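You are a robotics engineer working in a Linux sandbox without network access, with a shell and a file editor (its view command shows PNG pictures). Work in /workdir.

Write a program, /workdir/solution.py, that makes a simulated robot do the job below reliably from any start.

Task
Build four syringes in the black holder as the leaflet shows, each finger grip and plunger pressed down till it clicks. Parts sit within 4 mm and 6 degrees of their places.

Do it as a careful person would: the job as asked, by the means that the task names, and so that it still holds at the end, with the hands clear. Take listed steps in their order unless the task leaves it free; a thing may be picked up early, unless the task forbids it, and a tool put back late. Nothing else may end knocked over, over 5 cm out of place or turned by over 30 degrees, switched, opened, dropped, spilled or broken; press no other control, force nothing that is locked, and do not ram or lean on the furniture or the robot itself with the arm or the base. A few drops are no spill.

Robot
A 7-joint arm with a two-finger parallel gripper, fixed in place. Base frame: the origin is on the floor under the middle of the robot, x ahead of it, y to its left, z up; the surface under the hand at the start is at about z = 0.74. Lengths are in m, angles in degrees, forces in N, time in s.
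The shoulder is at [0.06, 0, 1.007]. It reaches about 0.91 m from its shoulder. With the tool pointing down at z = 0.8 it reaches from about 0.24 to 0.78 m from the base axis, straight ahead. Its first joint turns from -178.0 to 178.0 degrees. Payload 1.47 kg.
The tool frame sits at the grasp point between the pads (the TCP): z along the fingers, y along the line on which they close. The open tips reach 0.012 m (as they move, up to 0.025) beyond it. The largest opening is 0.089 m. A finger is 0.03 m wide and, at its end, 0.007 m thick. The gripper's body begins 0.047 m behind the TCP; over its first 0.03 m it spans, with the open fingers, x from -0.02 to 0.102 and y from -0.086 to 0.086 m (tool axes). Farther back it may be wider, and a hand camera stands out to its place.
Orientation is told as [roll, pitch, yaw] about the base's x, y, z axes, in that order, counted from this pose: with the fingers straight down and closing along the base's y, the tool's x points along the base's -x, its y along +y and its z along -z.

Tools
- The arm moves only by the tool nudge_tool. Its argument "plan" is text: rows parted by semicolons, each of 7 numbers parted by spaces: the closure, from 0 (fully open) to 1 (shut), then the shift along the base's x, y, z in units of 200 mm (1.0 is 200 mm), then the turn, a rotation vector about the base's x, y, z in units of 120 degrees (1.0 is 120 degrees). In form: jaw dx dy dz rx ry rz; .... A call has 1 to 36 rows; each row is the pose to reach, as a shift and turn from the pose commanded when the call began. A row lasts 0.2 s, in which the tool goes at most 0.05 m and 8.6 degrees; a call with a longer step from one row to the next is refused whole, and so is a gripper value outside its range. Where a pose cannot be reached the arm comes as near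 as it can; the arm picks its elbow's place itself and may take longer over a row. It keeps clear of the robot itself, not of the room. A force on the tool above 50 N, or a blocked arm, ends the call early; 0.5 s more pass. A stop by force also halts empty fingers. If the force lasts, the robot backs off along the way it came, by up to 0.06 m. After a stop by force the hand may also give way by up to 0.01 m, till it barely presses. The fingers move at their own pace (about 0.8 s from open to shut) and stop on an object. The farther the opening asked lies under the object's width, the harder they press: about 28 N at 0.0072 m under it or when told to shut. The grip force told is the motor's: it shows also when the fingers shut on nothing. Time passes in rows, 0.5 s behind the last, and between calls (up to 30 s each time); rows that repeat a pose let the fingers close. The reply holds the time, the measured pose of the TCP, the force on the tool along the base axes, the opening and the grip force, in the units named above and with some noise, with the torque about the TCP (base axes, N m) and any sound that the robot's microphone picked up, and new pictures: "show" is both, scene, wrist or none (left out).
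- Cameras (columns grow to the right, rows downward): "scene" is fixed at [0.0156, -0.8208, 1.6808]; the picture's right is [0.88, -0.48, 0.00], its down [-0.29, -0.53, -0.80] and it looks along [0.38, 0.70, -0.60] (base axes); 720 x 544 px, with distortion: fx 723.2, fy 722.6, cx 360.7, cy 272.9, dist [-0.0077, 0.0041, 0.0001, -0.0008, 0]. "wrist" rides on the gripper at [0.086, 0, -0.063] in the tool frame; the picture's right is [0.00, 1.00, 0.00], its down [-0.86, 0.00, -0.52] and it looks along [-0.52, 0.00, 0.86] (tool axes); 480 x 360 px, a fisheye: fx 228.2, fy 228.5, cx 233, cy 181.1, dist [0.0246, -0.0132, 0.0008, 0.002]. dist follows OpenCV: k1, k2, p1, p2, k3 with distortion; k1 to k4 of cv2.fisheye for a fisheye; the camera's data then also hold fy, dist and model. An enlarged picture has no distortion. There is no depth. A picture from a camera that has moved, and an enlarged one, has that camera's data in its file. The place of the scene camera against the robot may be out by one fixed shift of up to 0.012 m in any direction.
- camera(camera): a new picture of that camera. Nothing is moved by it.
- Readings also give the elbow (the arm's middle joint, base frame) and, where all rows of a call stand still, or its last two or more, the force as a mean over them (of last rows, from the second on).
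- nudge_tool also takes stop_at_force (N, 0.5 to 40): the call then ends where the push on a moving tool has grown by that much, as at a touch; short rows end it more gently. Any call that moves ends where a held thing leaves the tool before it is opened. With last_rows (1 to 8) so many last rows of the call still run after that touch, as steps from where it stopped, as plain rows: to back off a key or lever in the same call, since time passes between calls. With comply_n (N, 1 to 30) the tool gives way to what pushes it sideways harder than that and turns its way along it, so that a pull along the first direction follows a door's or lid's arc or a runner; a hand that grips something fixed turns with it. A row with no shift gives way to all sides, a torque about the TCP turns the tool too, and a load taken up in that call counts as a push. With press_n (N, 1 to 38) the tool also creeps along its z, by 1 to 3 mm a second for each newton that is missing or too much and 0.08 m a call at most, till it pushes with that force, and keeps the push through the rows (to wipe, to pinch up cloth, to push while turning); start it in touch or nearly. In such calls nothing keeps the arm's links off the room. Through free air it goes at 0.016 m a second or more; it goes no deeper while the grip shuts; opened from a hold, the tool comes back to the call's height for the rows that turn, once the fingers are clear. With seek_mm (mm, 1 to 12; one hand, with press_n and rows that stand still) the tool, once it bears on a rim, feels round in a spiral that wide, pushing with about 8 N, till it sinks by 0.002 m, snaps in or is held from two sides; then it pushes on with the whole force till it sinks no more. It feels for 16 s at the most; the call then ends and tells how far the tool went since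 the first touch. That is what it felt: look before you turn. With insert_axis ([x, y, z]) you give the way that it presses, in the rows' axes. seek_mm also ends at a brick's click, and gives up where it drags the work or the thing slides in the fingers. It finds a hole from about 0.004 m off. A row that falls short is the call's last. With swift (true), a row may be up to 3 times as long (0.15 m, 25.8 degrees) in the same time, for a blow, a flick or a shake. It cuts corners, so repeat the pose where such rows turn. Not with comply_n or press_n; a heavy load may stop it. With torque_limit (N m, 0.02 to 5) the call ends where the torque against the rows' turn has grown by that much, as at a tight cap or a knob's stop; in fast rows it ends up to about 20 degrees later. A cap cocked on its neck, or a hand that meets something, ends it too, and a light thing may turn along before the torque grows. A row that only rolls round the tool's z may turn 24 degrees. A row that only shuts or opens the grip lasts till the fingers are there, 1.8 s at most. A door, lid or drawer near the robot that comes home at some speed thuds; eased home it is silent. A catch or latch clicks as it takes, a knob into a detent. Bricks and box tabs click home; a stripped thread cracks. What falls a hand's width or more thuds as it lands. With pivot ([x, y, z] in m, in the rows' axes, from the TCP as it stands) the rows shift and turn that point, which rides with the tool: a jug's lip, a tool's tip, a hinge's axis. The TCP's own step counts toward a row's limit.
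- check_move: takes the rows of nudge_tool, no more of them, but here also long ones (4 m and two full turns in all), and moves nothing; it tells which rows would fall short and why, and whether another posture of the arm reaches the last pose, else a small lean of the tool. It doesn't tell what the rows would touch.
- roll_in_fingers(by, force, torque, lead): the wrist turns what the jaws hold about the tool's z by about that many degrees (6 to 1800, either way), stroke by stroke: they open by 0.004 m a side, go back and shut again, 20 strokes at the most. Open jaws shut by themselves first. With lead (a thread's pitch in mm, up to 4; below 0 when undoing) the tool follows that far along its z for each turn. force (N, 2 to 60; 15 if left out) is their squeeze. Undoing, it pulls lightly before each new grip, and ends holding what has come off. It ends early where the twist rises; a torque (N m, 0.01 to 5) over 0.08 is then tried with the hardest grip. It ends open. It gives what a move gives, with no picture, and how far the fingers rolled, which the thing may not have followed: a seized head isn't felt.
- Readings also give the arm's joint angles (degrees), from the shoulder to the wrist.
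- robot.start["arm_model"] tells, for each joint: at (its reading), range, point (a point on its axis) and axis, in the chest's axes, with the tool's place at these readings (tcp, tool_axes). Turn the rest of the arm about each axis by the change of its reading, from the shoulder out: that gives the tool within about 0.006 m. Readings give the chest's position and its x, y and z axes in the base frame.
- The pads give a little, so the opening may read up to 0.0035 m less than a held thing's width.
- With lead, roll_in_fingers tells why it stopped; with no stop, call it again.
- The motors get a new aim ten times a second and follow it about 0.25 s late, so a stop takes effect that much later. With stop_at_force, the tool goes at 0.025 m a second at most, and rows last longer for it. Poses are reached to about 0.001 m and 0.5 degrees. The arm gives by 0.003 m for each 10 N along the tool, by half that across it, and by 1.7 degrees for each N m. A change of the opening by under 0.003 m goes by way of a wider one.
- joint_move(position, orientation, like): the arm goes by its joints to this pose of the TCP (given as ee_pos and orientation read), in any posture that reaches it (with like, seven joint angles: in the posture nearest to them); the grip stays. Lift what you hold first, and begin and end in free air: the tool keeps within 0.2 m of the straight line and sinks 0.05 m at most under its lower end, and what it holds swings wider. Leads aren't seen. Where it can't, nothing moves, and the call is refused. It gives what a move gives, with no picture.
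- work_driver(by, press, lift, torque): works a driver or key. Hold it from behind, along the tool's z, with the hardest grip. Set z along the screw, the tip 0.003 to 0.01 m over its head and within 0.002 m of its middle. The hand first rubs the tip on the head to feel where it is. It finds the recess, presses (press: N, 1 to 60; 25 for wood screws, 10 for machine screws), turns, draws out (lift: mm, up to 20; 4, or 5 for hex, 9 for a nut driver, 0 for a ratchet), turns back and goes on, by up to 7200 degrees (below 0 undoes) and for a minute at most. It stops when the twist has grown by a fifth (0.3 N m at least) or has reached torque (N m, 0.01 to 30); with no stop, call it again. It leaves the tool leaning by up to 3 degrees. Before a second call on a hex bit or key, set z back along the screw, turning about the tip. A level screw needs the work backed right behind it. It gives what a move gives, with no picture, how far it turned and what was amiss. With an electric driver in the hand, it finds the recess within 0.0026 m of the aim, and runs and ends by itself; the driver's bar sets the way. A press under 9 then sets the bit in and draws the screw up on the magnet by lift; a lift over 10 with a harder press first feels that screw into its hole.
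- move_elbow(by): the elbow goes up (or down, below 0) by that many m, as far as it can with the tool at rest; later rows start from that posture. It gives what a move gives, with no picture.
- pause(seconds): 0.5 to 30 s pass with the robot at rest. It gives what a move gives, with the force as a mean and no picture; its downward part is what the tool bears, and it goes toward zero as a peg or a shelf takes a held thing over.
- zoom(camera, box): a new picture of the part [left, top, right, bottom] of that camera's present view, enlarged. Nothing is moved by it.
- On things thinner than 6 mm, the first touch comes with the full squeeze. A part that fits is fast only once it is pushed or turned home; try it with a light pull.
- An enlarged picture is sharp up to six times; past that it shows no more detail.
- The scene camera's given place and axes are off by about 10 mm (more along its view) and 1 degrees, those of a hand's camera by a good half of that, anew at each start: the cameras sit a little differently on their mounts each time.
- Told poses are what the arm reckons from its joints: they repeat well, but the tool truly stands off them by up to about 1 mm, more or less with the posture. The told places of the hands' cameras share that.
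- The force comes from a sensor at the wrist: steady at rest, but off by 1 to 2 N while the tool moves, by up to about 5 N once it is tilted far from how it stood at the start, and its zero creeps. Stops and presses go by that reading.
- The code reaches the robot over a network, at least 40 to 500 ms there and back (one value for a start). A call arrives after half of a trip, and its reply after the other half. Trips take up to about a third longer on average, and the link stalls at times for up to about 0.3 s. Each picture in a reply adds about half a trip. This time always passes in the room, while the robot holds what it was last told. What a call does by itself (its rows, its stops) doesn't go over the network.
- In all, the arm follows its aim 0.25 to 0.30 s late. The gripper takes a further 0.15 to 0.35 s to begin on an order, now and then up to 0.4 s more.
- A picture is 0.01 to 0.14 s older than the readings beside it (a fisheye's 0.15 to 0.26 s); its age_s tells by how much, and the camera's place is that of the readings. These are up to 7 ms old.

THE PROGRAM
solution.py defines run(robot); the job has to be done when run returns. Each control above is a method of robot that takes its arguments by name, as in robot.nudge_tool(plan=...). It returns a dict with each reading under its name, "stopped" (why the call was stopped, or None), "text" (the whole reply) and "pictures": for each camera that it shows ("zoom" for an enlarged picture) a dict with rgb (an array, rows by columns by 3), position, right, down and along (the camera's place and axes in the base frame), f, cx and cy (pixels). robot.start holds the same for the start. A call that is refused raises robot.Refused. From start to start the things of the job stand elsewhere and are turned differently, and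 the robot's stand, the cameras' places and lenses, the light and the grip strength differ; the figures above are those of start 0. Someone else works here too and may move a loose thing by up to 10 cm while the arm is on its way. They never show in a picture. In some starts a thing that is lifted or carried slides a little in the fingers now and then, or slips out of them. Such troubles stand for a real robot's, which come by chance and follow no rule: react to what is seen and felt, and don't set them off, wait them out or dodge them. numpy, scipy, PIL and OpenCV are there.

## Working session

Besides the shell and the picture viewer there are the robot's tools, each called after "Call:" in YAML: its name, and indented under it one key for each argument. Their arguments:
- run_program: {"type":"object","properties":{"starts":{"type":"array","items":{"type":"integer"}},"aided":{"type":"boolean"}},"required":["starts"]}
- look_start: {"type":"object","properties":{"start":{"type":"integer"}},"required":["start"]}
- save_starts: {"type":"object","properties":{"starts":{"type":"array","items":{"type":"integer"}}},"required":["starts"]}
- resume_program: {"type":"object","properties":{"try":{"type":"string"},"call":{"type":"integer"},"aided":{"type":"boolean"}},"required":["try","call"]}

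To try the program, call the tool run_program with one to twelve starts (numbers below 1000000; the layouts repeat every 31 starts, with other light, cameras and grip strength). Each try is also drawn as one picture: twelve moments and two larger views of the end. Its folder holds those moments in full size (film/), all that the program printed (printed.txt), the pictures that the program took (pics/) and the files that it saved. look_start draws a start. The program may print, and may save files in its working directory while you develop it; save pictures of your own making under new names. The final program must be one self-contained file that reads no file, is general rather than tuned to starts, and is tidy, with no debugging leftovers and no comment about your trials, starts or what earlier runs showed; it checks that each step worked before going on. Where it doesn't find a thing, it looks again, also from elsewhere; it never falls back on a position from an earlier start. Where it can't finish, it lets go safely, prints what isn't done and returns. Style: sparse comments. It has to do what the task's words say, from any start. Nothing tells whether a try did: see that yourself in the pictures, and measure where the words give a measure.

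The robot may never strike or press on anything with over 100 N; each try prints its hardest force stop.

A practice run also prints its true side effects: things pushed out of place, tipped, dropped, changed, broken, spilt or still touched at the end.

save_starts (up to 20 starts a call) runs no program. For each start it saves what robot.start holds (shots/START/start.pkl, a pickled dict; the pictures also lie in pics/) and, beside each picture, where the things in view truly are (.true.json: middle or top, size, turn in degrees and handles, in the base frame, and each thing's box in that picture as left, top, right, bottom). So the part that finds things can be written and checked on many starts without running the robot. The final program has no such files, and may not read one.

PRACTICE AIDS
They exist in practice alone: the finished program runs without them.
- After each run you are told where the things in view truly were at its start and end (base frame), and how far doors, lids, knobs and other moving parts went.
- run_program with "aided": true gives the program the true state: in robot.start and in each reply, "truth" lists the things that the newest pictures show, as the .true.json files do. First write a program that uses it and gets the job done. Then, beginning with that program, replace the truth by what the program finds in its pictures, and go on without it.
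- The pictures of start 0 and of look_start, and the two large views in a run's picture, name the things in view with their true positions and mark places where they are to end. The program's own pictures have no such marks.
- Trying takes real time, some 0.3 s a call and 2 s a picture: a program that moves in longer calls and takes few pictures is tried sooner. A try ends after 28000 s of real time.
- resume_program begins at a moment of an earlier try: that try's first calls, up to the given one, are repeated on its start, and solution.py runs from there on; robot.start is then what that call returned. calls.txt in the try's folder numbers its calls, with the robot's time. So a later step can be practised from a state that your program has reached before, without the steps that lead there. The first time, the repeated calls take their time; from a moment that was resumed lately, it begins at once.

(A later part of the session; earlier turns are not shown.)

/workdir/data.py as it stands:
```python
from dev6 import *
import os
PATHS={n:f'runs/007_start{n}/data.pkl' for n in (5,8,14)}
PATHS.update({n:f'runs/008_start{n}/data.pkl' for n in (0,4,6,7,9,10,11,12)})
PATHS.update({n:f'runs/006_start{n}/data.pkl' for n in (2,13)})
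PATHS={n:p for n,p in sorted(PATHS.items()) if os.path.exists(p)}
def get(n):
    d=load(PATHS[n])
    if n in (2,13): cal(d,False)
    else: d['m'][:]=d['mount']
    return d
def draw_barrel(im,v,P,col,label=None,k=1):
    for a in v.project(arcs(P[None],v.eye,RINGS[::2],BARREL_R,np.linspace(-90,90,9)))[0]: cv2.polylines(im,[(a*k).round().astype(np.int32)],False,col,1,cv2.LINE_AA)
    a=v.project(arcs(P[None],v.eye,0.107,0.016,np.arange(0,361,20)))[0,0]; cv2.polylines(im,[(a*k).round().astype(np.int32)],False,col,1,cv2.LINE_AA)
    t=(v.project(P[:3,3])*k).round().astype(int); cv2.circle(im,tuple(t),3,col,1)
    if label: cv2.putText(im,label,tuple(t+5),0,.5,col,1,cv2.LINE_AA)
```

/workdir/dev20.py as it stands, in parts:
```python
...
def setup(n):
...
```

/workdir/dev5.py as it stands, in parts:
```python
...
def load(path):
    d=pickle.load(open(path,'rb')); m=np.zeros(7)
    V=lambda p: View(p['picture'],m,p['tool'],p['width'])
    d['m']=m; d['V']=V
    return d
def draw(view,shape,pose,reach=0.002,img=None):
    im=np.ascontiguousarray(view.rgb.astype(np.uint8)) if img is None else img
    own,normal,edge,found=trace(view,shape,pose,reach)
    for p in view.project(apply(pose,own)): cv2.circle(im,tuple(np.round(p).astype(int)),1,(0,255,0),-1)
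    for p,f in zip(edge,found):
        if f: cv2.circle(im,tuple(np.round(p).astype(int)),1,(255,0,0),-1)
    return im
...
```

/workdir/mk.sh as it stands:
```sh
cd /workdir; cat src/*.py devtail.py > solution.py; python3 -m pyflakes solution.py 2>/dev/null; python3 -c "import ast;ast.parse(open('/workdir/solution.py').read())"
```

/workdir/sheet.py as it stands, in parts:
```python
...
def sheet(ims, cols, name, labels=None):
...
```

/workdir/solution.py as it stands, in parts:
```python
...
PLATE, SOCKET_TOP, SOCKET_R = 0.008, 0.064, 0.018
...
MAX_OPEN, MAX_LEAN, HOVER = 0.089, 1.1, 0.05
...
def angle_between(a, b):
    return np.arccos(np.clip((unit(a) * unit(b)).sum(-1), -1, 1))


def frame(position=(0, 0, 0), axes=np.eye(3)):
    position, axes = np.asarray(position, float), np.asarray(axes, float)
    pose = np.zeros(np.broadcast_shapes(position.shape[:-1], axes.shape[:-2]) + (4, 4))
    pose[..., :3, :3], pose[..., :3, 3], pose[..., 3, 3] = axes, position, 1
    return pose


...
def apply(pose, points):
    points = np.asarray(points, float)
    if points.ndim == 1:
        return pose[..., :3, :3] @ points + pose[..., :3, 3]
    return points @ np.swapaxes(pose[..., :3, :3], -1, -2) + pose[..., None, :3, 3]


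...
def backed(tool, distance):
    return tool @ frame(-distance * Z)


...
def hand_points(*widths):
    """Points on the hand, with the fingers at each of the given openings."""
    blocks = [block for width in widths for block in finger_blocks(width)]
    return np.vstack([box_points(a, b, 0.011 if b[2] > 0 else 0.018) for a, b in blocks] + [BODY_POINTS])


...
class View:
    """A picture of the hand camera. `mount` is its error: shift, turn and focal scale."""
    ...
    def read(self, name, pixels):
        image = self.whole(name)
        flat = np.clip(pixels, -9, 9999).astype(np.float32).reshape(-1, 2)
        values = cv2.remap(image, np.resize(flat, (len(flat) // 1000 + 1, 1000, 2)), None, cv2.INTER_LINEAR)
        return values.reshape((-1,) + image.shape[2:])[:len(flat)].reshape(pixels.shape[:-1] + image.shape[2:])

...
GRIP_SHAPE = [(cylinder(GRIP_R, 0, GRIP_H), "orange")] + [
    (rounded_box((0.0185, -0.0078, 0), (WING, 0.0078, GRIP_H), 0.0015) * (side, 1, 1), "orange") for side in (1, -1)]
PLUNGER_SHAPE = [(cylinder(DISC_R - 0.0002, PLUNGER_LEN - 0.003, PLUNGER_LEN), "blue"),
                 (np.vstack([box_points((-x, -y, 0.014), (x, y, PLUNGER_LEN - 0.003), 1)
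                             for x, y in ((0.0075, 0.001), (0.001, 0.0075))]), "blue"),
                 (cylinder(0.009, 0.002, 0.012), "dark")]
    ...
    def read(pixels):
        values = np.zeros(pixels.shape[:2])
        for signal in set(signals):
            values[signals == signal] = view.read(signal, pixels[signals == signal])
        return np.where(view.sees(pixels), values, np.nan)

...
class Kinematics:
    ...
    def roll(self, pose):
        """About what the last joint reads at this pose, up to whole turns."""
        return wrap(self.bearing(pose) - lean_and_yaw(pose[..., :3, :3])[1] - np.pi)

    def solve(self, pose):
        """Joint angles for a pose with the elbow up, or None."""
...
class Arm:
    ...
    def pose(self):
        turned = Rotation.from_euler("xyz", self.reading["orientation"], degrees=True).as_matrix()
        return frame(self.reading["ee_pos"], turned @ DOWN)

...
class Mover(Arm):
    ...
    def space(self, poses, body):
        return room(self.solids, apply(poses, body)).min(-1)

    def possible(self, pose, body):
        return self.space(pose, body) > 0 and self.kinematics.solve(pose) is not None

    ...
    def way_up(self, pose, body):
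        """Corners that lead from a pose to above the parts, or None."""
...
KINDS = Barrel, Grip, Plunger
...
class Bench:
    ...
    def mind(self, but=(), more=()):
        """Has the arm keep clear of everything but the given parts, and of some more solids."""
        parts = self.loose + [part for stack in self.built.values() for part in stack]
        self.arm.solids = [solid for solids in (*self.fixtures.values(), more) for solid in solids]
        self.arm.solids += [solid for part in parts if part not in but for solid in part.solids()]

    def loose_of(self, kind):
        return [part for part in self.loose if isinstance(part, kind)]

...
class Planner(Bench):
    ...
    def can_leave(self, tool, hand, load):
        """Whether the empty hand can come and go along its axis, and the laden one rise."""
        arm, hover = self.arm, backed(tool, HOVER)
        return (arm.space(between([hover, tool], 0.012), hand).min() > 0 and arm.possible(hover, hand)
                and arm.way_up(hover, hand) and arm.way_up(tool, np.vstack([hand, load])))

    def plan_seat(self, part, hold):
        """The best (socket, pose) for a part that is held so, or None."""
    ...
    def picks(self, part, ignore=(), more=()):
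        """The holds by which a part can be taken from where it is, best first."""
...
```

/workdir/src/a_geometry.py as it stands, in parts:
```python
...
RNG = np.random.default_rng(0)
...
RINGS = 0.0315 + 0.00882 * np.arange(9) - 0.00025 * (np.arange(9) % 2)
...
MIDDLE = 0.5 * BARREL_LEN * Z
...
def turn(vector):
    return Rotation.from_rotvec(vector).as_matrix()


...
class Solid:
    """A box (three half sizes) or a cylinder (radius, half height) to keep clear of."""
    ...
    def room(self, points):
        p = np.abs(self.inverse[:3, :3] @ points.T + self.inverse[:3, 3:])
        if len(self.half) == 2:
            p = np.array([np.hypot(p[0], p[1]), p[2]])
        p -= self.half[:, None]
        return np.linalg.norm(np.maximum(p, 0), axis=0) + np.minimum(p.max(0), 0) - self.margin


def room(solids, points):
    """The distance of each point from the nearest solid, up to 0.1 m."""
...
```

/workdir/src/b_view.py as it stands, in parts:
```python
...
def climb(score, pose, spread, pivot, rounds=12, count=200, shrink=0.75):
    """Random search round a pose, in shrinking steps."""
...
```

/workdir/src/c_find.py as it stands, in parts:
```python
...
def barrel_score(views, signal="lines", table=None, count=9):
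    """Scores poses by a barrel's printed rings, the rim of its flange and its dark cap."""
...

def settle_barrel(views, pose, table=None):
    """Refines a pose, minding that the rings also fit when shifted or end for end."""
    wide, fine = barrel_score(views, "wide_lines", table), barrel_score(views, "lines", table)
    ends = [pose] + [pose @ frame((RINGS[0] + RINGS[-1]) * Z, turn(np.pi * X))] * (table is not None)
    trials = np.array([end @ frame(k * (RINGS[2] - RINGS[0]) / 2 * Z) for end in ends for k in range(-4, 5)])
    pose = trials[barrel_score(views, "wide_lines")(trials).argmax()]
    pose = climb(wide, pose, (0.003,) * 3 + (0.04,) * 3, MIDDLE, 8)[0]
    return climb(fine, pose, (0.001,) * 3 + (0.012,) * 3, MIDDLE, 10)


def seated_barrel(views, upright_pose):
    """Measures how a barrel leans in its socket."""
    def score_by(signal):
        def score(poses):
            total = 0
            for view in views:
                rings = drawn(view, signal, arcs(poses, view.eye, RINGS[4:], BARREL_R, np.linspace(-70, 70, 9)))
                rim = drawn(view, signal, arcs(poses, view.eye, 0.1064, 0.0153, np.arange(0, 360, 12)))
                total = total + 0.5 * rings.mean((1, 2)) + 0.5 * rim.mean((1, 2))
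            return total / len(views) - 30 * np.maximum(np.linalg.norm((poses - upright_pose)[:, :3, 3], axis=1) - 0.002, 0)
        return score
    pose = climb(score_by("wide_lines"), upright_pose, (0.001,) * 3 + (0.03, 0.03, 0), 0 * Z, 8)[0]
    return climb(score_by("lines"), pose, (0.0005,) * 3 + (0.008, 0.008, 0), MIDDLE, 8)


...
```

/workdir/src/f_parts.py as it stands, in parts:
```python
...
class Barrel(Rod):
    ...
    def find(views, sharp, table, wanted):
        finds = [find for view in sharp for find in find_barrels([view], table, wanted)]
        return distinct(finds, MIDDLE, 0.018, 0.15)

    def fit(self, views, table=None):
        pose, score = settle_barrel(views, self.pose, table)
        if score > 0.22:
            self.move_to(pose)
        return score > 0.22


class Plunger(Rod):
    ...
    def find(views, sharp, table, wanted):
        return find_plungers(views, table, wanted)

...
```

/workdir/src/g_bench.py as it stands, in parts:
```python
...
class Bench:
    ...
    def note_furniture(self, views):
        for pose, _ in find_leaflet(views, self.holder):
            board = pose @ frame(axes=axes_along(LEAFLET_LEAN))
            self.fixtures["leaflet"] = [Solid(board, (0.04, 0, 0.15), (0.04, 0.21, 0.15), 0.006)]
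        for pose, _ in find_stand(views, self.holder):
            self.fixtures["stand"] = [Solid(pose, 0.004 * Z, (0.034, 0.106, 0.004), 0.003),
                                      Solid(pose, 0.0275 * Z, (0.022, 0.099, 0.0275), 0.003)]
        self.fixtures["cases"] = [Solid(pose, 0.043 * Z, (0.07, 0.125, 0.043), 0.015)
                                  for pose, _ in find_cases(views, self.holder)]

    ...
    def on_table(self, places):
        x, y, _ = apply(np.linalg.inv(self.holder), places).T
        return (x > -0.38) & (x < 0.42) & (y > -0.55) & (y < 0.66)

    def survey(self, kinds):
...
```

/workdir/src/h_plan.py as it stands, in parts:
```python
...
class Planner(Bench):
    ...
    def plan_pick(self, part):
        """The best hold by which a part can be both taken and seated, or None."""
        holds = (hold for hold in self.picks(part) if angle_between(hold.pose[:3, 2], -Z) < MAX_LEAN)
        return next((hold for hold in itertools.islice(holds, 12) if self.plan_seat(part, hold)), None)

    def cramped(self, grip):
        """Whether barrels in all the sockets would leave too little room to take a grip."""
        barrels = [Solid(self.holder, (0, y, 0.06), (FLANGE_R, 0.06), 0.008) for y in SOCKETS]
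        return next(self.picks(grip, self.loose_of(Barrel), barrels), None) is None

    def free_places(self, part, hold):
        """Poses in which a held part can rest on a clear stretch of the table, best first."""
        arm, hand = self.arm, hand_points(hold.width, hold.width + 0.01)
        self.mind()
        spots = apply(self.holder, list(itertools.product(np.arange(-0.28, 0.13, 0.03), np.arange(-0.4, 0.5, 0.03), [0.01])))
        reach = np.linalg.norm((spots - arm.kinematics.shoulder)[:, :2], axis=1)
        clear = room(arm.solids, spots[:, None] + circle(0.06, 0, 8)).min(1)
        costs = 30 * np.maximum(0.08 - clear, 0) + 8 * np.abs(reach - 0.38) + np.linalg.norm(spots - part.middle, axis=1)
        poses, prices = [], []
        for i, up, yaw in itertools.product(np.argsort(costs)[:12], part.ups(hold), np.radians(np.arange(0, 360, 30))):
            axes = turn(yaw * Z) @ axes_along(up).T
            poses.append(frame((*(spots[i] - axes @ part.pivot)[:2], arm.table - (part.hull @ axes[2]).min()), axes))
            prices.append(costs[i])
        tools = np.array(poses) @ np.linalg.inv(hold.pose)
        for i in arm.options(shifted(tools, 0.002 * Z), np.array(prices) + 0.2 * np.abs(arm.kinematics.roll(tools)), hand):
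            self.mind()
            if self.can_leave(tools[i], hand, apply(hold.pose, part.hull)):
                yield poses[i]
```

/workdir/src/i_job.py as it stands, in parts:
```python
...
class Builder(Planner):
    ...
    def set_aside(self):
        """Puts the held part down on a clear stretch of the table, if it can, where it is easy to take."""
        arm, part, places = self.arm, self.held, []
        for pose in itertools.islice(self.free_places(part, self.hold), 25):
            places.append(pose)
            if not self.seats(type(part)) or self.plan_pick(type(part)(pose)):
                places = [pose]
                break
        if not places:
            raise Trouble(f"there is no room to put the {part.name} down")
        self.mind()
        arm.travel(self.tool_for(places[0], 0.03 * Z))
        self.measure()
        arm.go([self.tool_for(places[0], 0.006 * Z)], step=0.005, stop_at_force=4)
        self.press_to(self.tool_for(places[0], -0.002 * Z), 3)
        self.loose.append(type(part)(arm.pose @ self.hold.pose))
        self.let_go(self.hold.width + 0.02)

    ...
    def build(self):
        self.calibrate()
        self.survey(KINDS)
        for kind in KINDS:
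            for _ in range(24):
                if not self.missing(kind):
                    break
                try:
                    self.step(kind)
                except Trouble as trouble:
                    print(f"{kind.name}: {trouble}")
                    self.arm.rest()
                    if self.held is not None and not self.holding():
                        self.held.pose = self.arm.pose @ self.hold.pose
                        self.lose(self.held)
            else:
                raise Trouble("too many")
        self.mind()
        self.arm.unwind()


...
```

Call:
run_program:
  starts: [0,8]
  aided: true

```text
start 0: the program ran to its end; ended at 626 s after 364 calls; force stops 0; side effects: none; picture: runs/009_start0/film.png
truly, at the start (base frame, m): glass barrel middle [0.515, 0.351, 0.793], turned 159.0 degrees; glass barrel middle [0.588, 0.23, 0.793], turned -63.0 degrees; glass barrel middle [0.689, 0.377, 0.793], turned 24.0 degrees; glass barrel middle [0.454, 0.164, 0.752], turned 38.0 degrees; finger grip middle [0.446, 0.086, 0.745], turned 12.0 degrees; plunger middle [0.613, -0.199, 0.807], turned -58.0 degrees; finger grip middle [0.438, 0.42, 0.745], turned 143.0 degrees; plunger middle [0.64, -0.242, 0.807], turned -38.0 degrees; finger grip middle [0.32, 0.109, 0.745], turned -79.0 degrees; plunger middle [0.666, -0.284, 0.807], turned -18.0 degrees; finger grip middle [0.642, 0.142, 0.745], turned 28.0 degrees; plunger middle [0.692, -0.327, 0.807], turned 2.0 degrees; barrel stand middle [0.608, 0.358, 0.767], turned 0.0 degrees
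truly, at the end (base frame, m): glass barrel middle [0.538, -0.102, 0.801], turned -20.0 degrees; glass barrel middle [0.538, -0.037, 0.801], turned 18.0 degrees; glass barrel middle [0.538, 0.218, 0.801], turned -111.0 degrees; glass barrel middle [0.319, 0.288, 0.752], turned 157.0 degrees; finger grip middle [0.446, 0.086, 0.745], turned 12.0 degrees; plunger middle [0.613, -0.199, 0.807], turned -58.0 degrees; finger grip middle [0.438, 0.42, 0.745], turned 143.0 degrees; plunger middle [0.64, -0.242, 0.807], turned -38.0 degrees; finger grip middle [0.32, 0.109, 0.745], turned -79.0 degrees; plunger middle [0.666, -0.284, 0.807], turned -18.0 degrees; finger grip middle [0.642, 0.142, 0.745], turned 28.0 degrees; plunger middle [0.692, -0.327, 0.807], turned 2.0 degrees; barrel stand middle [0.608, 0.358, 0.767], turned 0.0 degrees
2 width 0.0293 q [ 47.  14.   3. 138.   0.  26. -16.]
[284 t=490]   fit barrel v[75] ok q=0.78 [0.3179 0.2888 0.7827] tilt 86.9 err [-0.  2.  1.] ttilt 87
[284 t=490]   in hand swing -90.2 roll 0.3 at [-106.4   -0.2   11.5] w 32/52
[289 t=498] ASIDE
[295 t=508]   fit barrel v[76, 77] ok q=0.92 [0.3187 0.2893 0.7529] tilt 87.3 err [-0.  1.  1.] ttilt 87
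[299 t=517]   fit barrel v[78] ok q=0.92 [0.3192 0.29   0.7534] tilt 87.1 err [0. 2. 1.] ttilt 87
[302 t=521]   fit barrel v[79] ok q=0.74 [0.3188 0.2895 0.7527] tilt 87.5 err [-0.  2.  1.] ttilt 87
[305 t=525] PICKED barrel swing -90.0 roll 0.0 at [-105.5    0.    11.6] w 32/52 width 0.0293 q [ 44.  14.   6. 138.  -1.  26. -15.]
[309 t=532]   fit barrel v[80] ok q=0.76 [0.3185 0.2891 0.7831] tilt 86.9 err [1. 1. 0.] ttilt 87
[309 t=532]   in hand swing -90.2 roll 0.4 at [-106.1   -0.5   11.3] w 32/52
[314 t=540] ASIDE
[320 t=550]   fit barrel v[81, 82] ok q=0.90 [0.3185 0.289  0.7527] tilt 87.4 err [1. 1. 1.] ttilt 87
[324 t=560]   fit barrel v[83] ok q=0.92 [0.3188 0.2896 0.7533] tilt 87.2 err [1. 2. 1.] ttilt 87
[327 t=564]   fit barrel v[84] ok q=0.74 [0.3188 0.2892 0.7532] tilt 87.5 err [1. 1. 1.] ttilt 87
[330 t=568] PICKED barrel swing -90.0 roll 0.0 at [-105.5    0.    11.6] w 32/52 width 0.0293 q [ 42.  14.   7. 138.  -2.  26. -14.]
[334 t=575]   fit barrel v[85] ok q=0.76 [0.3187 0.2892 0.7821] tilt 86.5 err [1. 2. 0.] ttilt 86
[334 t=575]   in hand swing -89.7 roll -0.1 at [-105.4    0.7   12.8] w 32/52
[339 t=584] ASIDE
[345 t=593]   fit barrel v[86, 87] ok q=0.92 [0.3185 0.2888 0.753 ] tilt 87.4 err [1. 2. 1.] ttilt 87
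[349 t=602]   fit barrel v[88] ok q=0.94 [0.319  0.2897 0.7535] tilt 87.0 err [1. 3. 2.] ttilt 87
[352 t=606]   fit barrel v[89] ok q=0.76 [0.3186 0.2894 0.7532] tilt 87.4 err [1. 2. 1.] ttilt 87
[355 t=610] PICKED barrel swing -90.0 roll 0.0 at [-105.5    0.    11.6] w 32/52 width 0.0293 q [ 38.  14.  12. 138.  -4.  26. -12.]
[359 t=617]   fit barrel v[90] ok q=0.76 [0.318  0.2885 0.783 ] tilt 87.1 err [ 0.  1. -0.] ttilt 87
[359 t=617]   in hand swing -90.0 roll 0.2 at [-106.6   -0.2   11.7] w 32/52
[364 t=626] ASIDE
[364 t=626] CRASH Traceback (most recent call last):
  File "solution.py", line 1672, in run
    try: _run(rec)
         ~~~~^^^^^
  File "solution.py", line 1605, in run
    Builder(robot).build()
    ~~~~~~~~~~~~~~~~~~~~^^
  File "solution.py", line 1599, in build
    raise Trouble("too many")
<run_path>.Trouble: too many

real 886 cpu 36 calls 364 pics 91 MB 249

start 8: the program ran to its end; ended at 728 s after 436 calls; force stops 0; side effects: none; picture: runs/009_start8/film.png
truly, at the start (base frame, m): glass barrel middle [0.584, 0.2, 0.793], turned 64.0 degrees; glass barrel middle [0.492, 0.417, 0.793], turned 40.0 degrees; glass barrel middle [0.624, 0.353, 0.793], turned 70.0 degrees; glass barrel middle [0.468, 0.334, 0.793], turned 71.0 degrees; finger grip middle [0.426, 0.296, 0.745], turned 3.0 degrees; plunger middle [0.648, -0.218, 0.807], turned -95.0 degrees; finger grip middle [0.436, 0.052, 0.745], turned -40.0 degrees; plunger middle [0.644, -0.268, 0.807], turned -75.0 degrees; finger grip middle [0.346, 0.057, 0.745], turned -35.0 degrees; plunger middle [0.64, -0.318, 0.807], turned -55.0 degrees; finger grip middle [0.655, 0.168, 0.745], turned 46.0 degrees; plunger middle [0.635, -0.368, 0.807], turned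 -35.0 degrees
truly, at the end (base frame, m): glass barrel middle [0.538, 0.153, 0.801], turned -86.0 degrees; glass barrel middle [0.538, -0.102, 0.801], turned -62.0 degrees; glass barrel middle [0.538, -0.037, 0.801], turned 69.0 degrees; glass barrel middle [0.538, 0.218, 0.802], turned -80.0 degrees; finger grip middle [0.538, -0.037, 0.855], turned -90.0 degrees; plunger middle [0.538, 0.218, 0.83], turned -155.0 degrees; finger grip middle [0.538, 0.153, 0.855], turned -90.0 degrees; plunger middle [0.538, -0.102, 0.83], turned 0.0 degrees; finger grip middle [0.539, 0.218, 0.855], turned -91.0 degrees; plunger middle [0.538, 0.153, 0.83], turned -130.0 degrees; finger grip middle [0.538, -0.102, 0.855], turned 90.0 degrees; plunger middle [0.538, -0.037, 0.83], turned -65.0 degrees; barrel stand middle [0.57, 0.379, 0.767], turned 4.0 degrees; leaflet middle [0.821, 0.111, 0.873], turned -95.0 degrees
t 1
[368 t=595]   mouth [-0.9 -0.8  0. ]
[374 t=609] SEATED plunger -0.160 off [ 0.2  0.3 -0.7] q [ -3.   6. -10. 114.   2.  61.   1.]
[379 t=618]   fit plunger v[99] ok q=0.90 [ 0.6399 -0.3201  0.8066] tilt 0.5 err [-0. -2. -0.] ttilt 0
[382 t=623]   fit plunger v[100] ok q=0.92 [ 0.6396 -0.3205  0.8067] tilt 0.7 err [-0. -2. -0.] ttilt 0
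[385 t=627] PICKED plunger swing -0.0 roll 0.0 at [  0.    0.  120.4] w 25/45 width 0.0245 q [ -28.   43.   -1.   70.   -0.   67. -115.]
[388 t=635]   fit plunger v[101] ok q=0.82 [0.5406 0.1516 0.9555] tilt 0.7 err [ 1. -1. -1.] ttilt 0
[388 t=635]   in hand swing 0.8 roll -0.1 at [  2.3   0.9 120.2] w 25/45
[388 t=635]   fit finger grip v[101] ok q=0.79 [0.5389 0.1521 0.8549] tilt 0.5 err [ 1. -1. -0.] ttilt 0
[388 t=635]   mouth [-0.1  0.3  0. ]
[394 t=648] SEATED plunger 0.095 off [ 0.2  0.1 -0.5] q [ 12.   8.   6. 111.  -1.  62.   7.]
[399 t=658]   fit plunger v[102] ok q=0.93 [ 0.6352 -0.3696  0.8066] tilt 0.2 err [ 0. -2. -0.] ttilt 0
[402 t=662]   fit plunger v[103] ok q=0.93 [ 0.6352 -0.3701  0.807 ] tilt 0.4 err [ 0. -2.  0.] ttilt 0
[405 t=666] PICKED plunger swing -0.0 roll 0.0 at [  0.    0.  120.4] w 25/45 width 0.0245 q [-31.  50.  -3.  58.   2.  72. -73.]
[408 t=672]   fit plunger v[104] ok q=0.98 [ 0.541  -0.0386  0.9565] tilt 0.7 err [ 1. -2.  0.] ttilt 1
[408 t=672]   in hand swing 0.4 roll 0.7 at [2.300e+00 1.000e-01 1.193e+02] w 25/45
[408 t=672]   fit finger grip v[104] ok q=0.75 [ 0.5387 -0.038   0.8545] tilt 0.4 err [ 1. -1. -0.] ttilt 0
[408 t=672]   mouth [-0.1  0.1  0. ]
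[414 t=686] SEATED plunger -0.095 off [ 0.3 -0.5  0.1] q [ -6.   3.   3. 117.  -1.  60. -13.]
[419 t=694]   fit plunger v[105] ok q=0.93 [ 0.6484 -0.2202  0.8066] tilt 0.4 err [ 0. -2. -0.] ttilt 0
[422 t=699]   fit plunger v[106] ok q=0.94 [ 0.6484 -0.2203  0.8069] tilt 0.4 err [ 0. -2. -0.] ttilt 0
[425 t=703] PICKED plunger swing -0.0 roll 0.0 at [  0.    0.  120.4] w 25/45 width 0.0245 q [-23.  36.   3.  82.  -2.  63. -86.]
[428 t=711]   fit plunger v[107] ok q=0.97 [0.5398 0.2159 0.9552] tilt 0.5 err [-0. -1.  0.] ttilt 0
[428 t=711]   in hand swing 0.8 roll -0.2 at [  1.9   0.9 120.4] w 25/45
[428 t=711]   fit finger grip v[107] ok q=0.77 [0.539  0.2193 0.8546] tilt 0.2 err [-0. -1. -0.] ttilt 2
[428 t=711]   mouth [-0.1  2.5  0. ]
[434 t=724] SEATED plunger 0.160 off [ 0.3  0.2 -0.7] q [ 15.  12.  10. 105.  -2.  63.  19.]
[436 t=728] unwound [ 25. -12.  -1. 112.   0.  79.  18.]
real 1031 cpu 26 calls 436 pics 108 MB 247
```

```bash
cd /workdir && head -60 runs/009_start0/printed.txt | cut -c1-200; ls runs/009_start0
```

```text
[21 t=34] holder [0.5387 0.0592 0.7401] 0.0 mount [ 6.1  2.  -3.4 -1.7 -6.2 -5.7  1.7]
[54 t=69] noted barrel: [0.589 0.23  0.794] [0.456 0.165 0.753] [0.517 0.352 0.793] [0.691 0.378 0.794] [0.707 0.127 0.775] [0.906 0.02  0.754] [ 0.886 -0.055  0.778] [0.894 0.177 0.782]
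[54 t=69] noted finger grip: [0.446 0.085 0.743] [0.32  0.109 0.743] [0.64  0.142 0.746] [0.44  0.419 0.741]
[54 t=69] noted plunger: [ 0.69  -0.326  0.806] [ 0.612 -0.204  0.806] [ 0.666 -0.288  0.806] [ 0.644 -0.243  0.806] [ 0.731 -0.333  0.753] [ 0.806 -0.344  0.751] [ 0.852 -0.341  0.751] [ 0.829 -0.306
[60 t=90]   fit barrel v[31, 32] ok q=0.90 [0.5881 0.2317 0.7936] tilt 0.0 err [0. 2. 1.] ttilt 0
[66 t=100]   fit barrel v[33, 34] ok q=0.89 [0.4544 0.1658 0.753 ] tilt 87.3 err [0. 2. 1.] ttilt 87
[72 t=110]   fit barrel v[35, 36] ok q=0.92 [0.515  0.3526 0.7932] tilt 0.2 err [0. 2. 0.] ttilt 0
[79 t=126]   fit barrel v[37, 38] ok q=0.84 [0.6893 0.3782 0.7938] tilt 0.2 err [0. 1. 1.] ttilt 0
[85 t=140]   fit barrel v[39] ok q=0.74 [0.5877 0.2314 0.7936] tilt 0.3 err [-0.  1.  1.] ttilt 0
[88 t=144]   fit barrel v[40] ok q=0.83 [0.5875 0.2309 0.7939] tilt 0.4 err [-0.  1.  1.] ttilt 0
[91 t=149] PICKED barrel swing -0.0 roll 0.0 at [  0.    0.  117.1] w 32/52 width 0.0293 q [ 34.  26. -12. 100.   7.  54. 100.]
[95 t=157]   fit barrel v[41] ok q=0.78 [ 0.5397 -0.0348  0.8977] tilt 0.6 err [1. 0. 1.] ttilt 0
[95 t=157]   in hand swing 0.3 roll 0.7 at [  1.1  -1.2 117. ] w 32/52
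[95 t=157]   mouth [0. 0. 0.]
[101 t=169] SEATED barrel -0.095 off [ 0.1 -0.3  0.3] q [ 12.   6. -17. 119.   1.  56.   0.]
[106 t=179]   fit barrel v[42] ok q=0.82 [0.5154 0.353  0.7937] tilt 0.2 err [0. 2. 1.] ttilt 0
[109 t=183]   fit barrel v[43] ok q=0.88 [0.5151 0.3533 0.7936] tilt 0.2 err [0. 2. 1.] ttilt 0
[112 t=187] PICKED barrel swing -0.0 roll 0.0 at [  0.    0.  117.1] w 32/52 width 0.0316 q [ 28.  27.  12.  99.  -6.  55. -76.]
[117 t=197]   fit barrel v[44] ok q=0.75 [ 0.5376 -0.0993  0.8976] tilt 0.6 err [-0.  1.  1.] ttilt 0
[117 t=197]   in hand swing -0.2 roll 0.3 at [-1.900e+00  1.000e-01  1.174e+02] w 32/52
[117 t=197]   mouth [0. 0. 0.]
[123 t=209] SEATED barrel -0.160 off [-0.1 -0.6 -0. ] q [  9.   8. -22. 117.   3.  56.  47.]
[129 t=223]   fit barrel v[45] ok q=0.92 [0.6888 0.3792 0.7943] tilt 0.3 err [-0.  2.  1.] ttilt 0
[132 t=227]   fit barrel v[46] ok q=0.94 [0.6885 0.3793 0.7943] tilt 0.6 err [-0.  2.  1.] ttilt 0
[135 t=231] PICKED barrel swing 15.0 roll 0.0 at [ 27.3   0.  113.5] w 32/52 width 0.0312 q [  30.   59.   14.   48.  -28.   70. -107.]
[139 t=241]   fit barrel v[47] ok q=0.83 [0.5372 0.22   0.8976] tilt 0.6 err [1. 1. 1.] ttilt 1
[139 t=241]   in hand swing 15.0 roll 0.5 at [ 25.9  -1.  113.9] w 32/52
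[139 t=241]   mouth [0. 0. 0.]
[145 t=253] SEATED barrel 0.160 off [ 0.9  0.5 -0.1] q [26. 29. -2. 84.  2. 82.  6.]
[149 t=262]   fit barrel v[48] ok q=0.97 [0.454  0.165  0.7535] tilt 87.0 err [0. 1. 2.] ttilt 87
[152 t=266]   fit barrel v[49] ok q=0.90 [0.4539 0.1653 0.7529] tilt 87.6 err [-0.  1.  1.] ttilt 87
[155 t=270] PICKED barrel swing -90.0 roll 0.0 at [-96.5   0.   18.6] w 32/42 width 0.0316 q [ 22.  10.  -2. 148.  20.   7.  53.]
[159 t=280]   fit barrel v[50] ok q=0.88 [0.3197 0.2915 0.7832] tilt 86.9 err [1. 1. 1.] ttilt 87
[159 t=280]   in hand swing -89.9 roll -0.3 at [-94.5   0.7  18.7] w 32/42
[164 t=289] ASIDE
[170 t=298]   fit barrel v[51, 52] ok q=0.92 [0.3223 0.2877 0.7529] tilt 87.3 err [ 0.  2. -0.] ttilt 88
[174 t=307]   fit barrel v[53] ok q=0.93 [0.3228 0.2883 0.7536] tilt 87.1 err [1. 2. 1.] ttilt 88
[177 t=311]   fit barrel v[54] ok q=0.76 [0.3225 0.2882 0.7531] tilt 87.5 err [0. 2. 0.] ttilt 88
[180 t=316] PICKED barrel swing -90.0 roll 0.0 at [-105.5    0.    11.6] w 32/52 width 0.0293 q [ 48.  14.   2. 138.   1.  26. -16.]
[184 t=322]   fit barrel v[55] ok q=0.58 [0.3152 0.2803 0.783 ] tilt 86.7 err [-3. -7. -0.] ttilt 87
[184 t=322]   in hand swing -89.9 roll 0.0 at [-115.1    0.3   11.3] w 32/52
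[189 t=331] ASIDE
[195 t=340]   fit barrel v[56, 57] ok q=0.91 [0.3217 0.2971 0.7528] tilt 87.4 err [-0.  1.  1.] ttilt 87
[199 t=350]   fit barrel v[58] ok q=0.93 [0.3222 0.2982 0.7535] tilt 87.0 err [0. 2. 2.] ttilt 87
[202 t=354]   fit barrel v[59] ok q=0.77 [0.322  0.2974 0.753 ] tilt 87.4 err [0. 1. 1.] ttilt 87
[205 t=358] PICKED barrel swing -90.0 roll 0.0 at [-105.5    0.    11.6] w 32/52 width 0.0293 q [ 52.  15.  -1. 136.   2.  26. -17.]
[209 t=365]   fit barrel v[60] ok q=0.75 [0.3188 0.2889 0.7837] tilt 86.9 err [1. 2. 1.] ttilt 87
[209 t=365]   in hand swing -90.1 roll -0.1 at [-105.6    0.2   11.4] w 32/52
[214 t=374] ASIDE
[220 t=384]   fit barrel v[61, 62] ok q=0.92 [0.3187 0.2893 0.7529] tilt 87.3 err [1. 1. 1.] ttilt 87
[224 t=392]   fit barrel v[63] ok q=0.93 [0.319  0.2898 0.7532] tilt 87.2 err [1. 2. 1.] ttilt 87
[227 t=397]   fit barrel v[64] ok q=0.73 [0.3187 0.2896 0.7529] tilt 87.4 err [1. 2. 1.] ttilt 87
[230 t=401] PICKED barrel swing -90.0 roll 0.0 at [-105.5    0.    11.6] w 32/52 width 0.0293 q [ 50.  14.   0. 138.   1.  26. -16.]
[234 t=407]   fit barrel v[65] ok q=0.76 [0.3188 0.2887 0.7836] tilt 86.9 err [1. 2. 1.] ttilt 87
[234 t=407]   in hand swing -90.0 roll -0.1 at [-105.9    0.7   11.4] w 32/52
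[239 t=416] ASIDE
[245 t=425]   fit barrel v[66, 67] ok q=0.93 [0.3181 0.2895 0.7529] tilt 87.3 err [0. 1. 1.] ttilt 87
[249 t=434]   fit barrel v[68] ok q=0.91 [0.3184 0.2902 0.7532] tilt 87.2 err [0. 2. 1.] ttilt 87
[252 t=438]   fit barrel v[69] ok q=0.74 [0.3182 0.2898 0.7528] tilt 87.4 err [0. 2. 1.] ttilt 87
[255 t=442] PICKED barrel swing -90.0 roll 0.0 at [-105.5    0.    11.6] w 32/52 width 0.0293 q [ 50.  14.   0. 138.   1.  26. -16.]
calls.log
calls.txt
film
film.png
pics
printed.txt
solution.py
views.pkl
```

View /workdir/runs/009_start8/film.png

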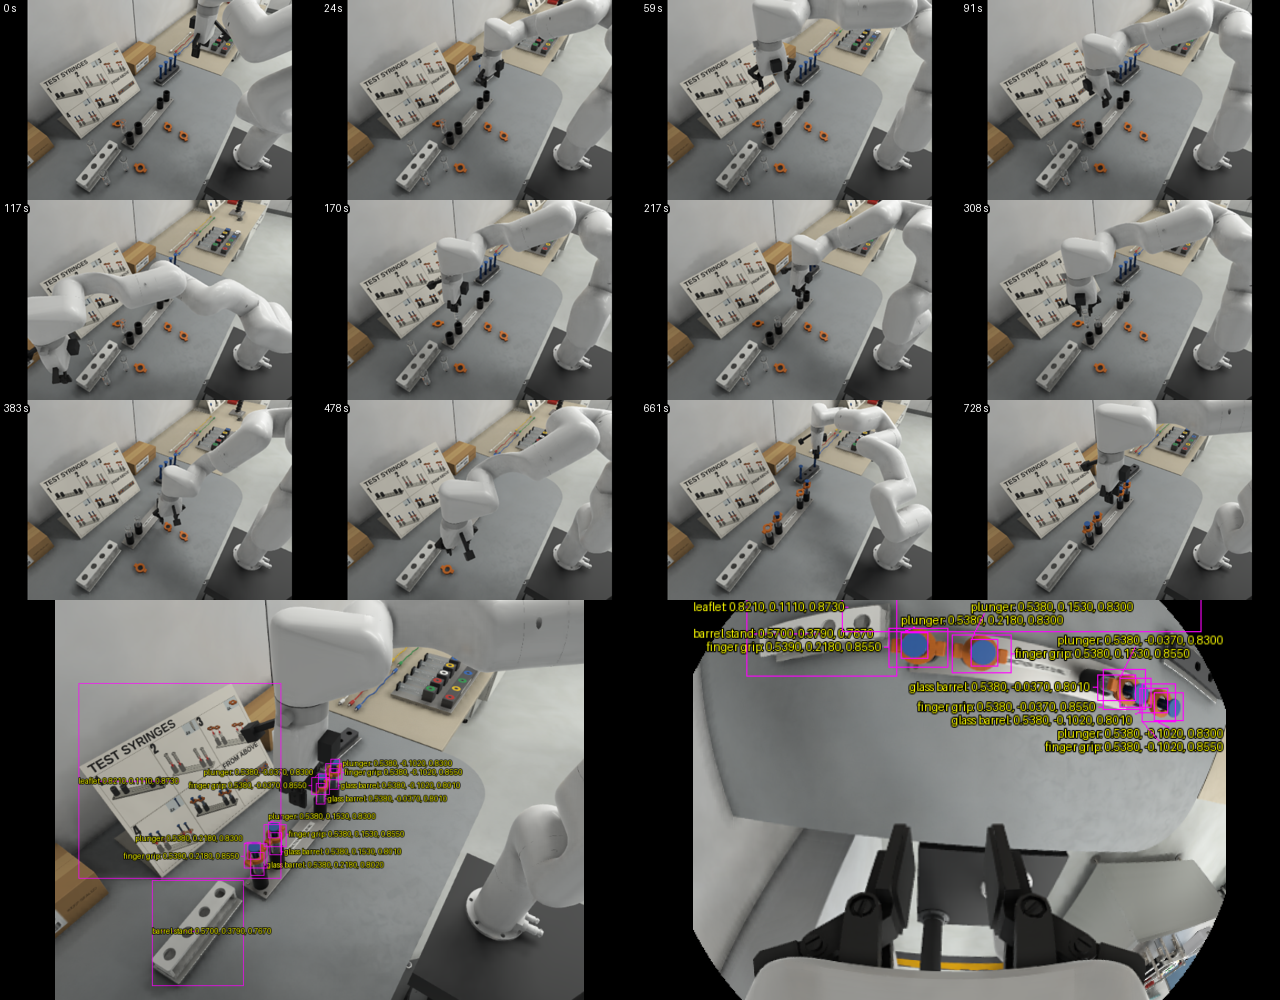

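```bash
cd /workdir
cat > rv.py <<'E'
from data import *
for f in sorted(glob.glob('/workdir/src/[f-i]_*.py')): exec(compile(open(f).read(), f, 'exec'))
def rv(run):
    V=[];F=[];info={}
    with open(f'/workdir/runs/{run}/views.pkl','rb') as f:
        while True:
            try: d=pickle.load(f)
            except Exception: break
            if 'picture' in d:
                v=View(d['picture'],d['mount'],d['tool'],d['width']); v.truth=d['truth']; v.call=d['call']; V.append(v)
            elif 'fit' in d: F.append(d)
            else: info.update(d)
    return V,F,info
KIND={k.name:k for k in KINDS}
def overlay(v,name,P):
    im=np.ascontiguousarray(v.rgb.copy())
    if name=='barrel': draw_barrel(im,v,P,(255,0,0)); return im
    return draw(v,GRIP_SHAPE if name=='finger grip' else PLUNGER_SHAPE,P,img=im)
if __name__=='__main__':
    V,F,info=rv(sys.argv[1]); ims=[]; idx=[int(a) for a in sys.argv[2:]]
    for i in idx:
        fs=[f for f in F if i in f['views']]; im=overlay(V[i],fs[0]['fit'],fs[0]['pose']) if fs else V[i].rgb
        ims.append(cv2.resize(im,None,fx=400/max(im.shape),fy=400/max(im.shape),interpolation=cv2.INTER_AREA))
    sheet(ims,min(4,len(ims)),'v/a.png',idx)
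E
python3 - <<'E'
from dev20 import *
import rv
V,F,info=rv.rv('009_start0')
b=setup(0); b.holder=info['holder']
for y in (-0.16,-0.095,0.16):
    p=[p for p in b.loose_of(Barrel)][0]; b.loose.remove(p); p.pose=b.holder@frame((0,y,PLATE)); b.built[y].append(p)
p=b.loose_of(Barrel)[0]; p.pose=[f for f in F if f['views']==[61,62]][0]['pose']; print(p.pose.round(3))
for h in itertools.islice(b.picks(p),12): print(np.degrees(np.arctan2(-h.pose[0,2],-h.pose[2,2])).round(),b.plan_seat(p,h) is not None)
w,holds,c=next(p.holds()); T=p.pose@np.linalg.inv(holds); hand=hand_points(w,w+.01)
lean=angle_between(T[:,:3,2],-Z); low=apply(T,hand)[...,2].min(1)
b.mind([p])
for i in np.argsort(-low)[:24]: 
    q=b.arm.kinematics.solve(T[i]); print(np.degrees(lean[i]).round(),low[i].round(4),np.degrees(np.arctan2(-holds[i][0,2],-holds[i][2,2])).round(),b.arm.space(T[i],hand).round(4),np.degrees(b.arm.kinematics.roll(T[i])).round(),None if q is None else np.degrees(q).round(), b.arm.possible(backed(T[i],HOVER),hand), bool(b.arm.way_up(backed(T[i],HOVER),hand)), bool(b.can_leave(T[i],hand,apply(holds[i],p.hull))))
E
python3 rv.py 009_start0 55 60
```

```text
[[-0.839  0.356  0.412  0.297]
 [ 0.359 -0.208  0.91   0.241]
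 [ 0.41   0.911  0.046  0.75 ]
 [ 0.     0.     0.     1.   ]]
-90.0 False
-90.0 False
-90.0 False
-90.0 False
-90.0 False
-90.0 False
-90.0 False
-90.0 False
-90.0 False
90.0 False
-75.0 False
-75.0 False
3.0 0.749 -90.0 0.0695 -15.0 [ 50.  14.   0. 136.   1.  27. -17.] True True True
3.0 0.749 90.0 0.0725 165.0 [ 50.  14.  -0. 136.   2.  27. 163.] True True True
3.0 0.7482 90.0 0.0899 164.0 [ 50.  12.  -0. 140.   2.  25. 163.] True True True
3.0 0.7482 -90.0 0.0708 -16.0 [ 50.  12.   0. 140.   2.  25. -17.] True True True
27.0 0.7468 60.0 0.0688 165.0 [ 60.  31.  -8. 108.  -2.  69. 168.] True True True
57.0 0.7462 30.0 0.0114 165.0 [ 60.  62.  -7.  63.  -4. 112. 168.] False False False
42.0 0.7462 45.0 0.0412 165.0 [ 65.  45. -14.  88.   0.  89. 166.] True True True
3.0 0.7458 90.0 0.0762 165.0 [ 50.  14.  -0. 137.   2.  26. 163.] True True True
3.0 0.7458 -90.0 0.0664 -15.0 [ 50.  14.   0. 137.   2.  26. -17.] True True True
3.0 0.7454 -90.0 0.0672 -16.0 [ 50.  13.   0. 139.   2.  25. -17.] True True True
3.0 0.7454 90.0 0.0858 164.0 [ 50.  13.  -0. 139.   2.  25. 163.] True True True
15.0 0.7428 -90.0 0.0732 -14.0 [ 58.  14.  -4. 138. -31.  26.  17.] True True True
15.0 0.7428 90.0 0.0732 166.0 [112.  24. -53. 139.  12.  23. 166.] True True True
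15.0 0.7428 -90.0 0.0616 -16.0 [ 43.  18.   2. 130.  24.  38. -41.] True True True
15.0 0.7428 90.0 0.0726 164.0 [ 43.  18.   2. 130.  24.  38. 139.] True True True
27.0 0.7423 60.0 0.0642 165.0 [ 60.  32.  -8. 107.  -2.  68. 168.] True True True
15.0 0.742 -90.0 0.0766 -15.0 [ 57.  12.  -3. 141. -33.  25.  18.] True True True
15.0 0.742 90.0 0.0882 163.0 [ 43.  15.   2. 134.  25.  37. 138.] True True True
15.0 0.742 -90.0 0.0617 -17.0 [ 42.  15.   2. 134.  25.  37. -42.] True True True
15.0 0.742 90.0 0.0904 165.0 [114.  22. -56. 143.   9.  21. 168.] True True True
3.0 0.7416 90.0 0.0808 165.0 [ 50.  14.  -0. 138.   2.  25. 163.] True True True
3.0 0.7416 -90.0 0.0626 -15.0 [ 50.  14.   0. 138.   2.  25. -17.] True True True
42.0 0.7413 45.0 0.0363 165.0 [ 65.  46. -14.  87.   0.  89. 166.] True True True
57.0 0.7412 30.0 0.0064 165.0 [ 63.  63. -12.  63.  -1. 111. 166.] False False False
```

View /workdir/v/a.png

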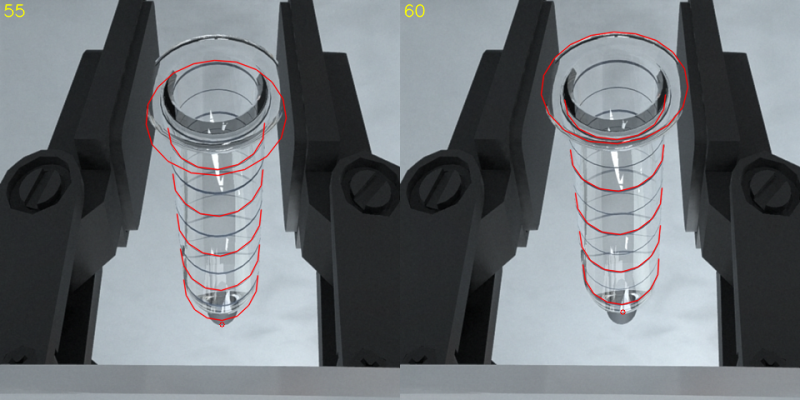

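```bash
cd /workdir && python3 - <<'E'
p='src/c_find.py'; s=open(p).read()
a=s.index('def settle_barrel'); b=s.index('def seated_barrel')
s=s[:a]+'''def settle_barrel(views, pose, table=None, tries=1):
    """Refines a pose, minding that the rings also fit when shifted or, at rest, end for end."""
    wide, fine = barrel_score(views, "wide_lines", table), barrel_score(views, "lines", table)

    def refined(pose):
        pose = climb(wide, pose, (0.003,) * 3 + (0.04,) * 3, MIDDLE, 8)[0]
        return climb(fine, pose, (0.001,) * 3 + (0.012,) * 3, MIDDLE, 10)

    finds = [refined(pose)] if tries > 1 else []
    pose = finds[0][0] if finds else pose
    ends = [pose] + [pose @ frame((RINGS[0] + RINGS[-1]) * Z, turn(np.pi * X))] * (table is not None)
    trials = np.array([end @ frame(k * (RINGS[2] - RINGS[0]) / 2 * Z) for end in ends for k in range(-4, 5)])
    finds += [refined(trial) for trial in trials[np.argsort(-barrel_score(views, "wide_lines")(trials))[:tries]]]
    return max(finds, key=lambda find: find[1])


'''+s[b:]
open(p,'w').write(s)
p='src/f_parts.py'; s=open(p).read()
s=s.replace('settle_barrel(views, self.pose, table)','settle_barrel(views, self.pose, table, 4)')
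open(p,'w').write(s)
p='src/g_bench.py'; s=open(p).read()
s=s.replace('[Solid(board, (0.04, 0, 0.15), (0.04, 0.21, 0.15), 0.006)]','[Solid(board, (0.1, 0, 0.15), (0.1, 0.21, 0.15), 0.006)]')
s=s.replace('''        return (x > -0.38) & (x < 0.42) & (y > -0.55) & (y < 0.66)
''','''        in_front = self.fixtures["leaflet"][0].room(places) > -0.03
        return (x > -0.38) & (x < 0.42) & (y > -0.55) & (y < 0.66) & in_front
''')
open(p,'w').write(s)
p='src/h_plan.py'; s=open(p).read()
s=s.replace('''            prices.append(costs[i])
''','''            prices.append(costs[i] + RNG.uniform())
''')
s=s.replace('''np.array(prices) + 0.2 * np.abs(arm.kinematics.roll(tools)), hand)''','''np.array(prices), hand)''')
s=s.replace('''    def cramped(self, grip):''','''    def handy(self, part):
        """Whether a part can be taken and seated with the wrist well off its limit."""
        hold = self.plan_pick(part)
        return hold is not None and abs(self.arm.kinematics.roll(part.pose @ np.linalg.inv(hold.pose))) < 2.2

    def cramped(self, grip):''')
open(p,'w').write(s)
p='src/i_job.py'; s=open(p).read()
s=s.replace('self.plan_pick(type(part)(pose))','self.handy(type(part)(pose))')
s=s.replace("for _ in range(24):","for _ in range(18):")
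open(p,'w').write(s)
E
sh mk.sh; (for i in $(seq 1 200); do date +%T; top -b -n 1 | head -22 | tail -20; sleep 30; done > top.log 2>&1 &)
```

```text
(no output)
```

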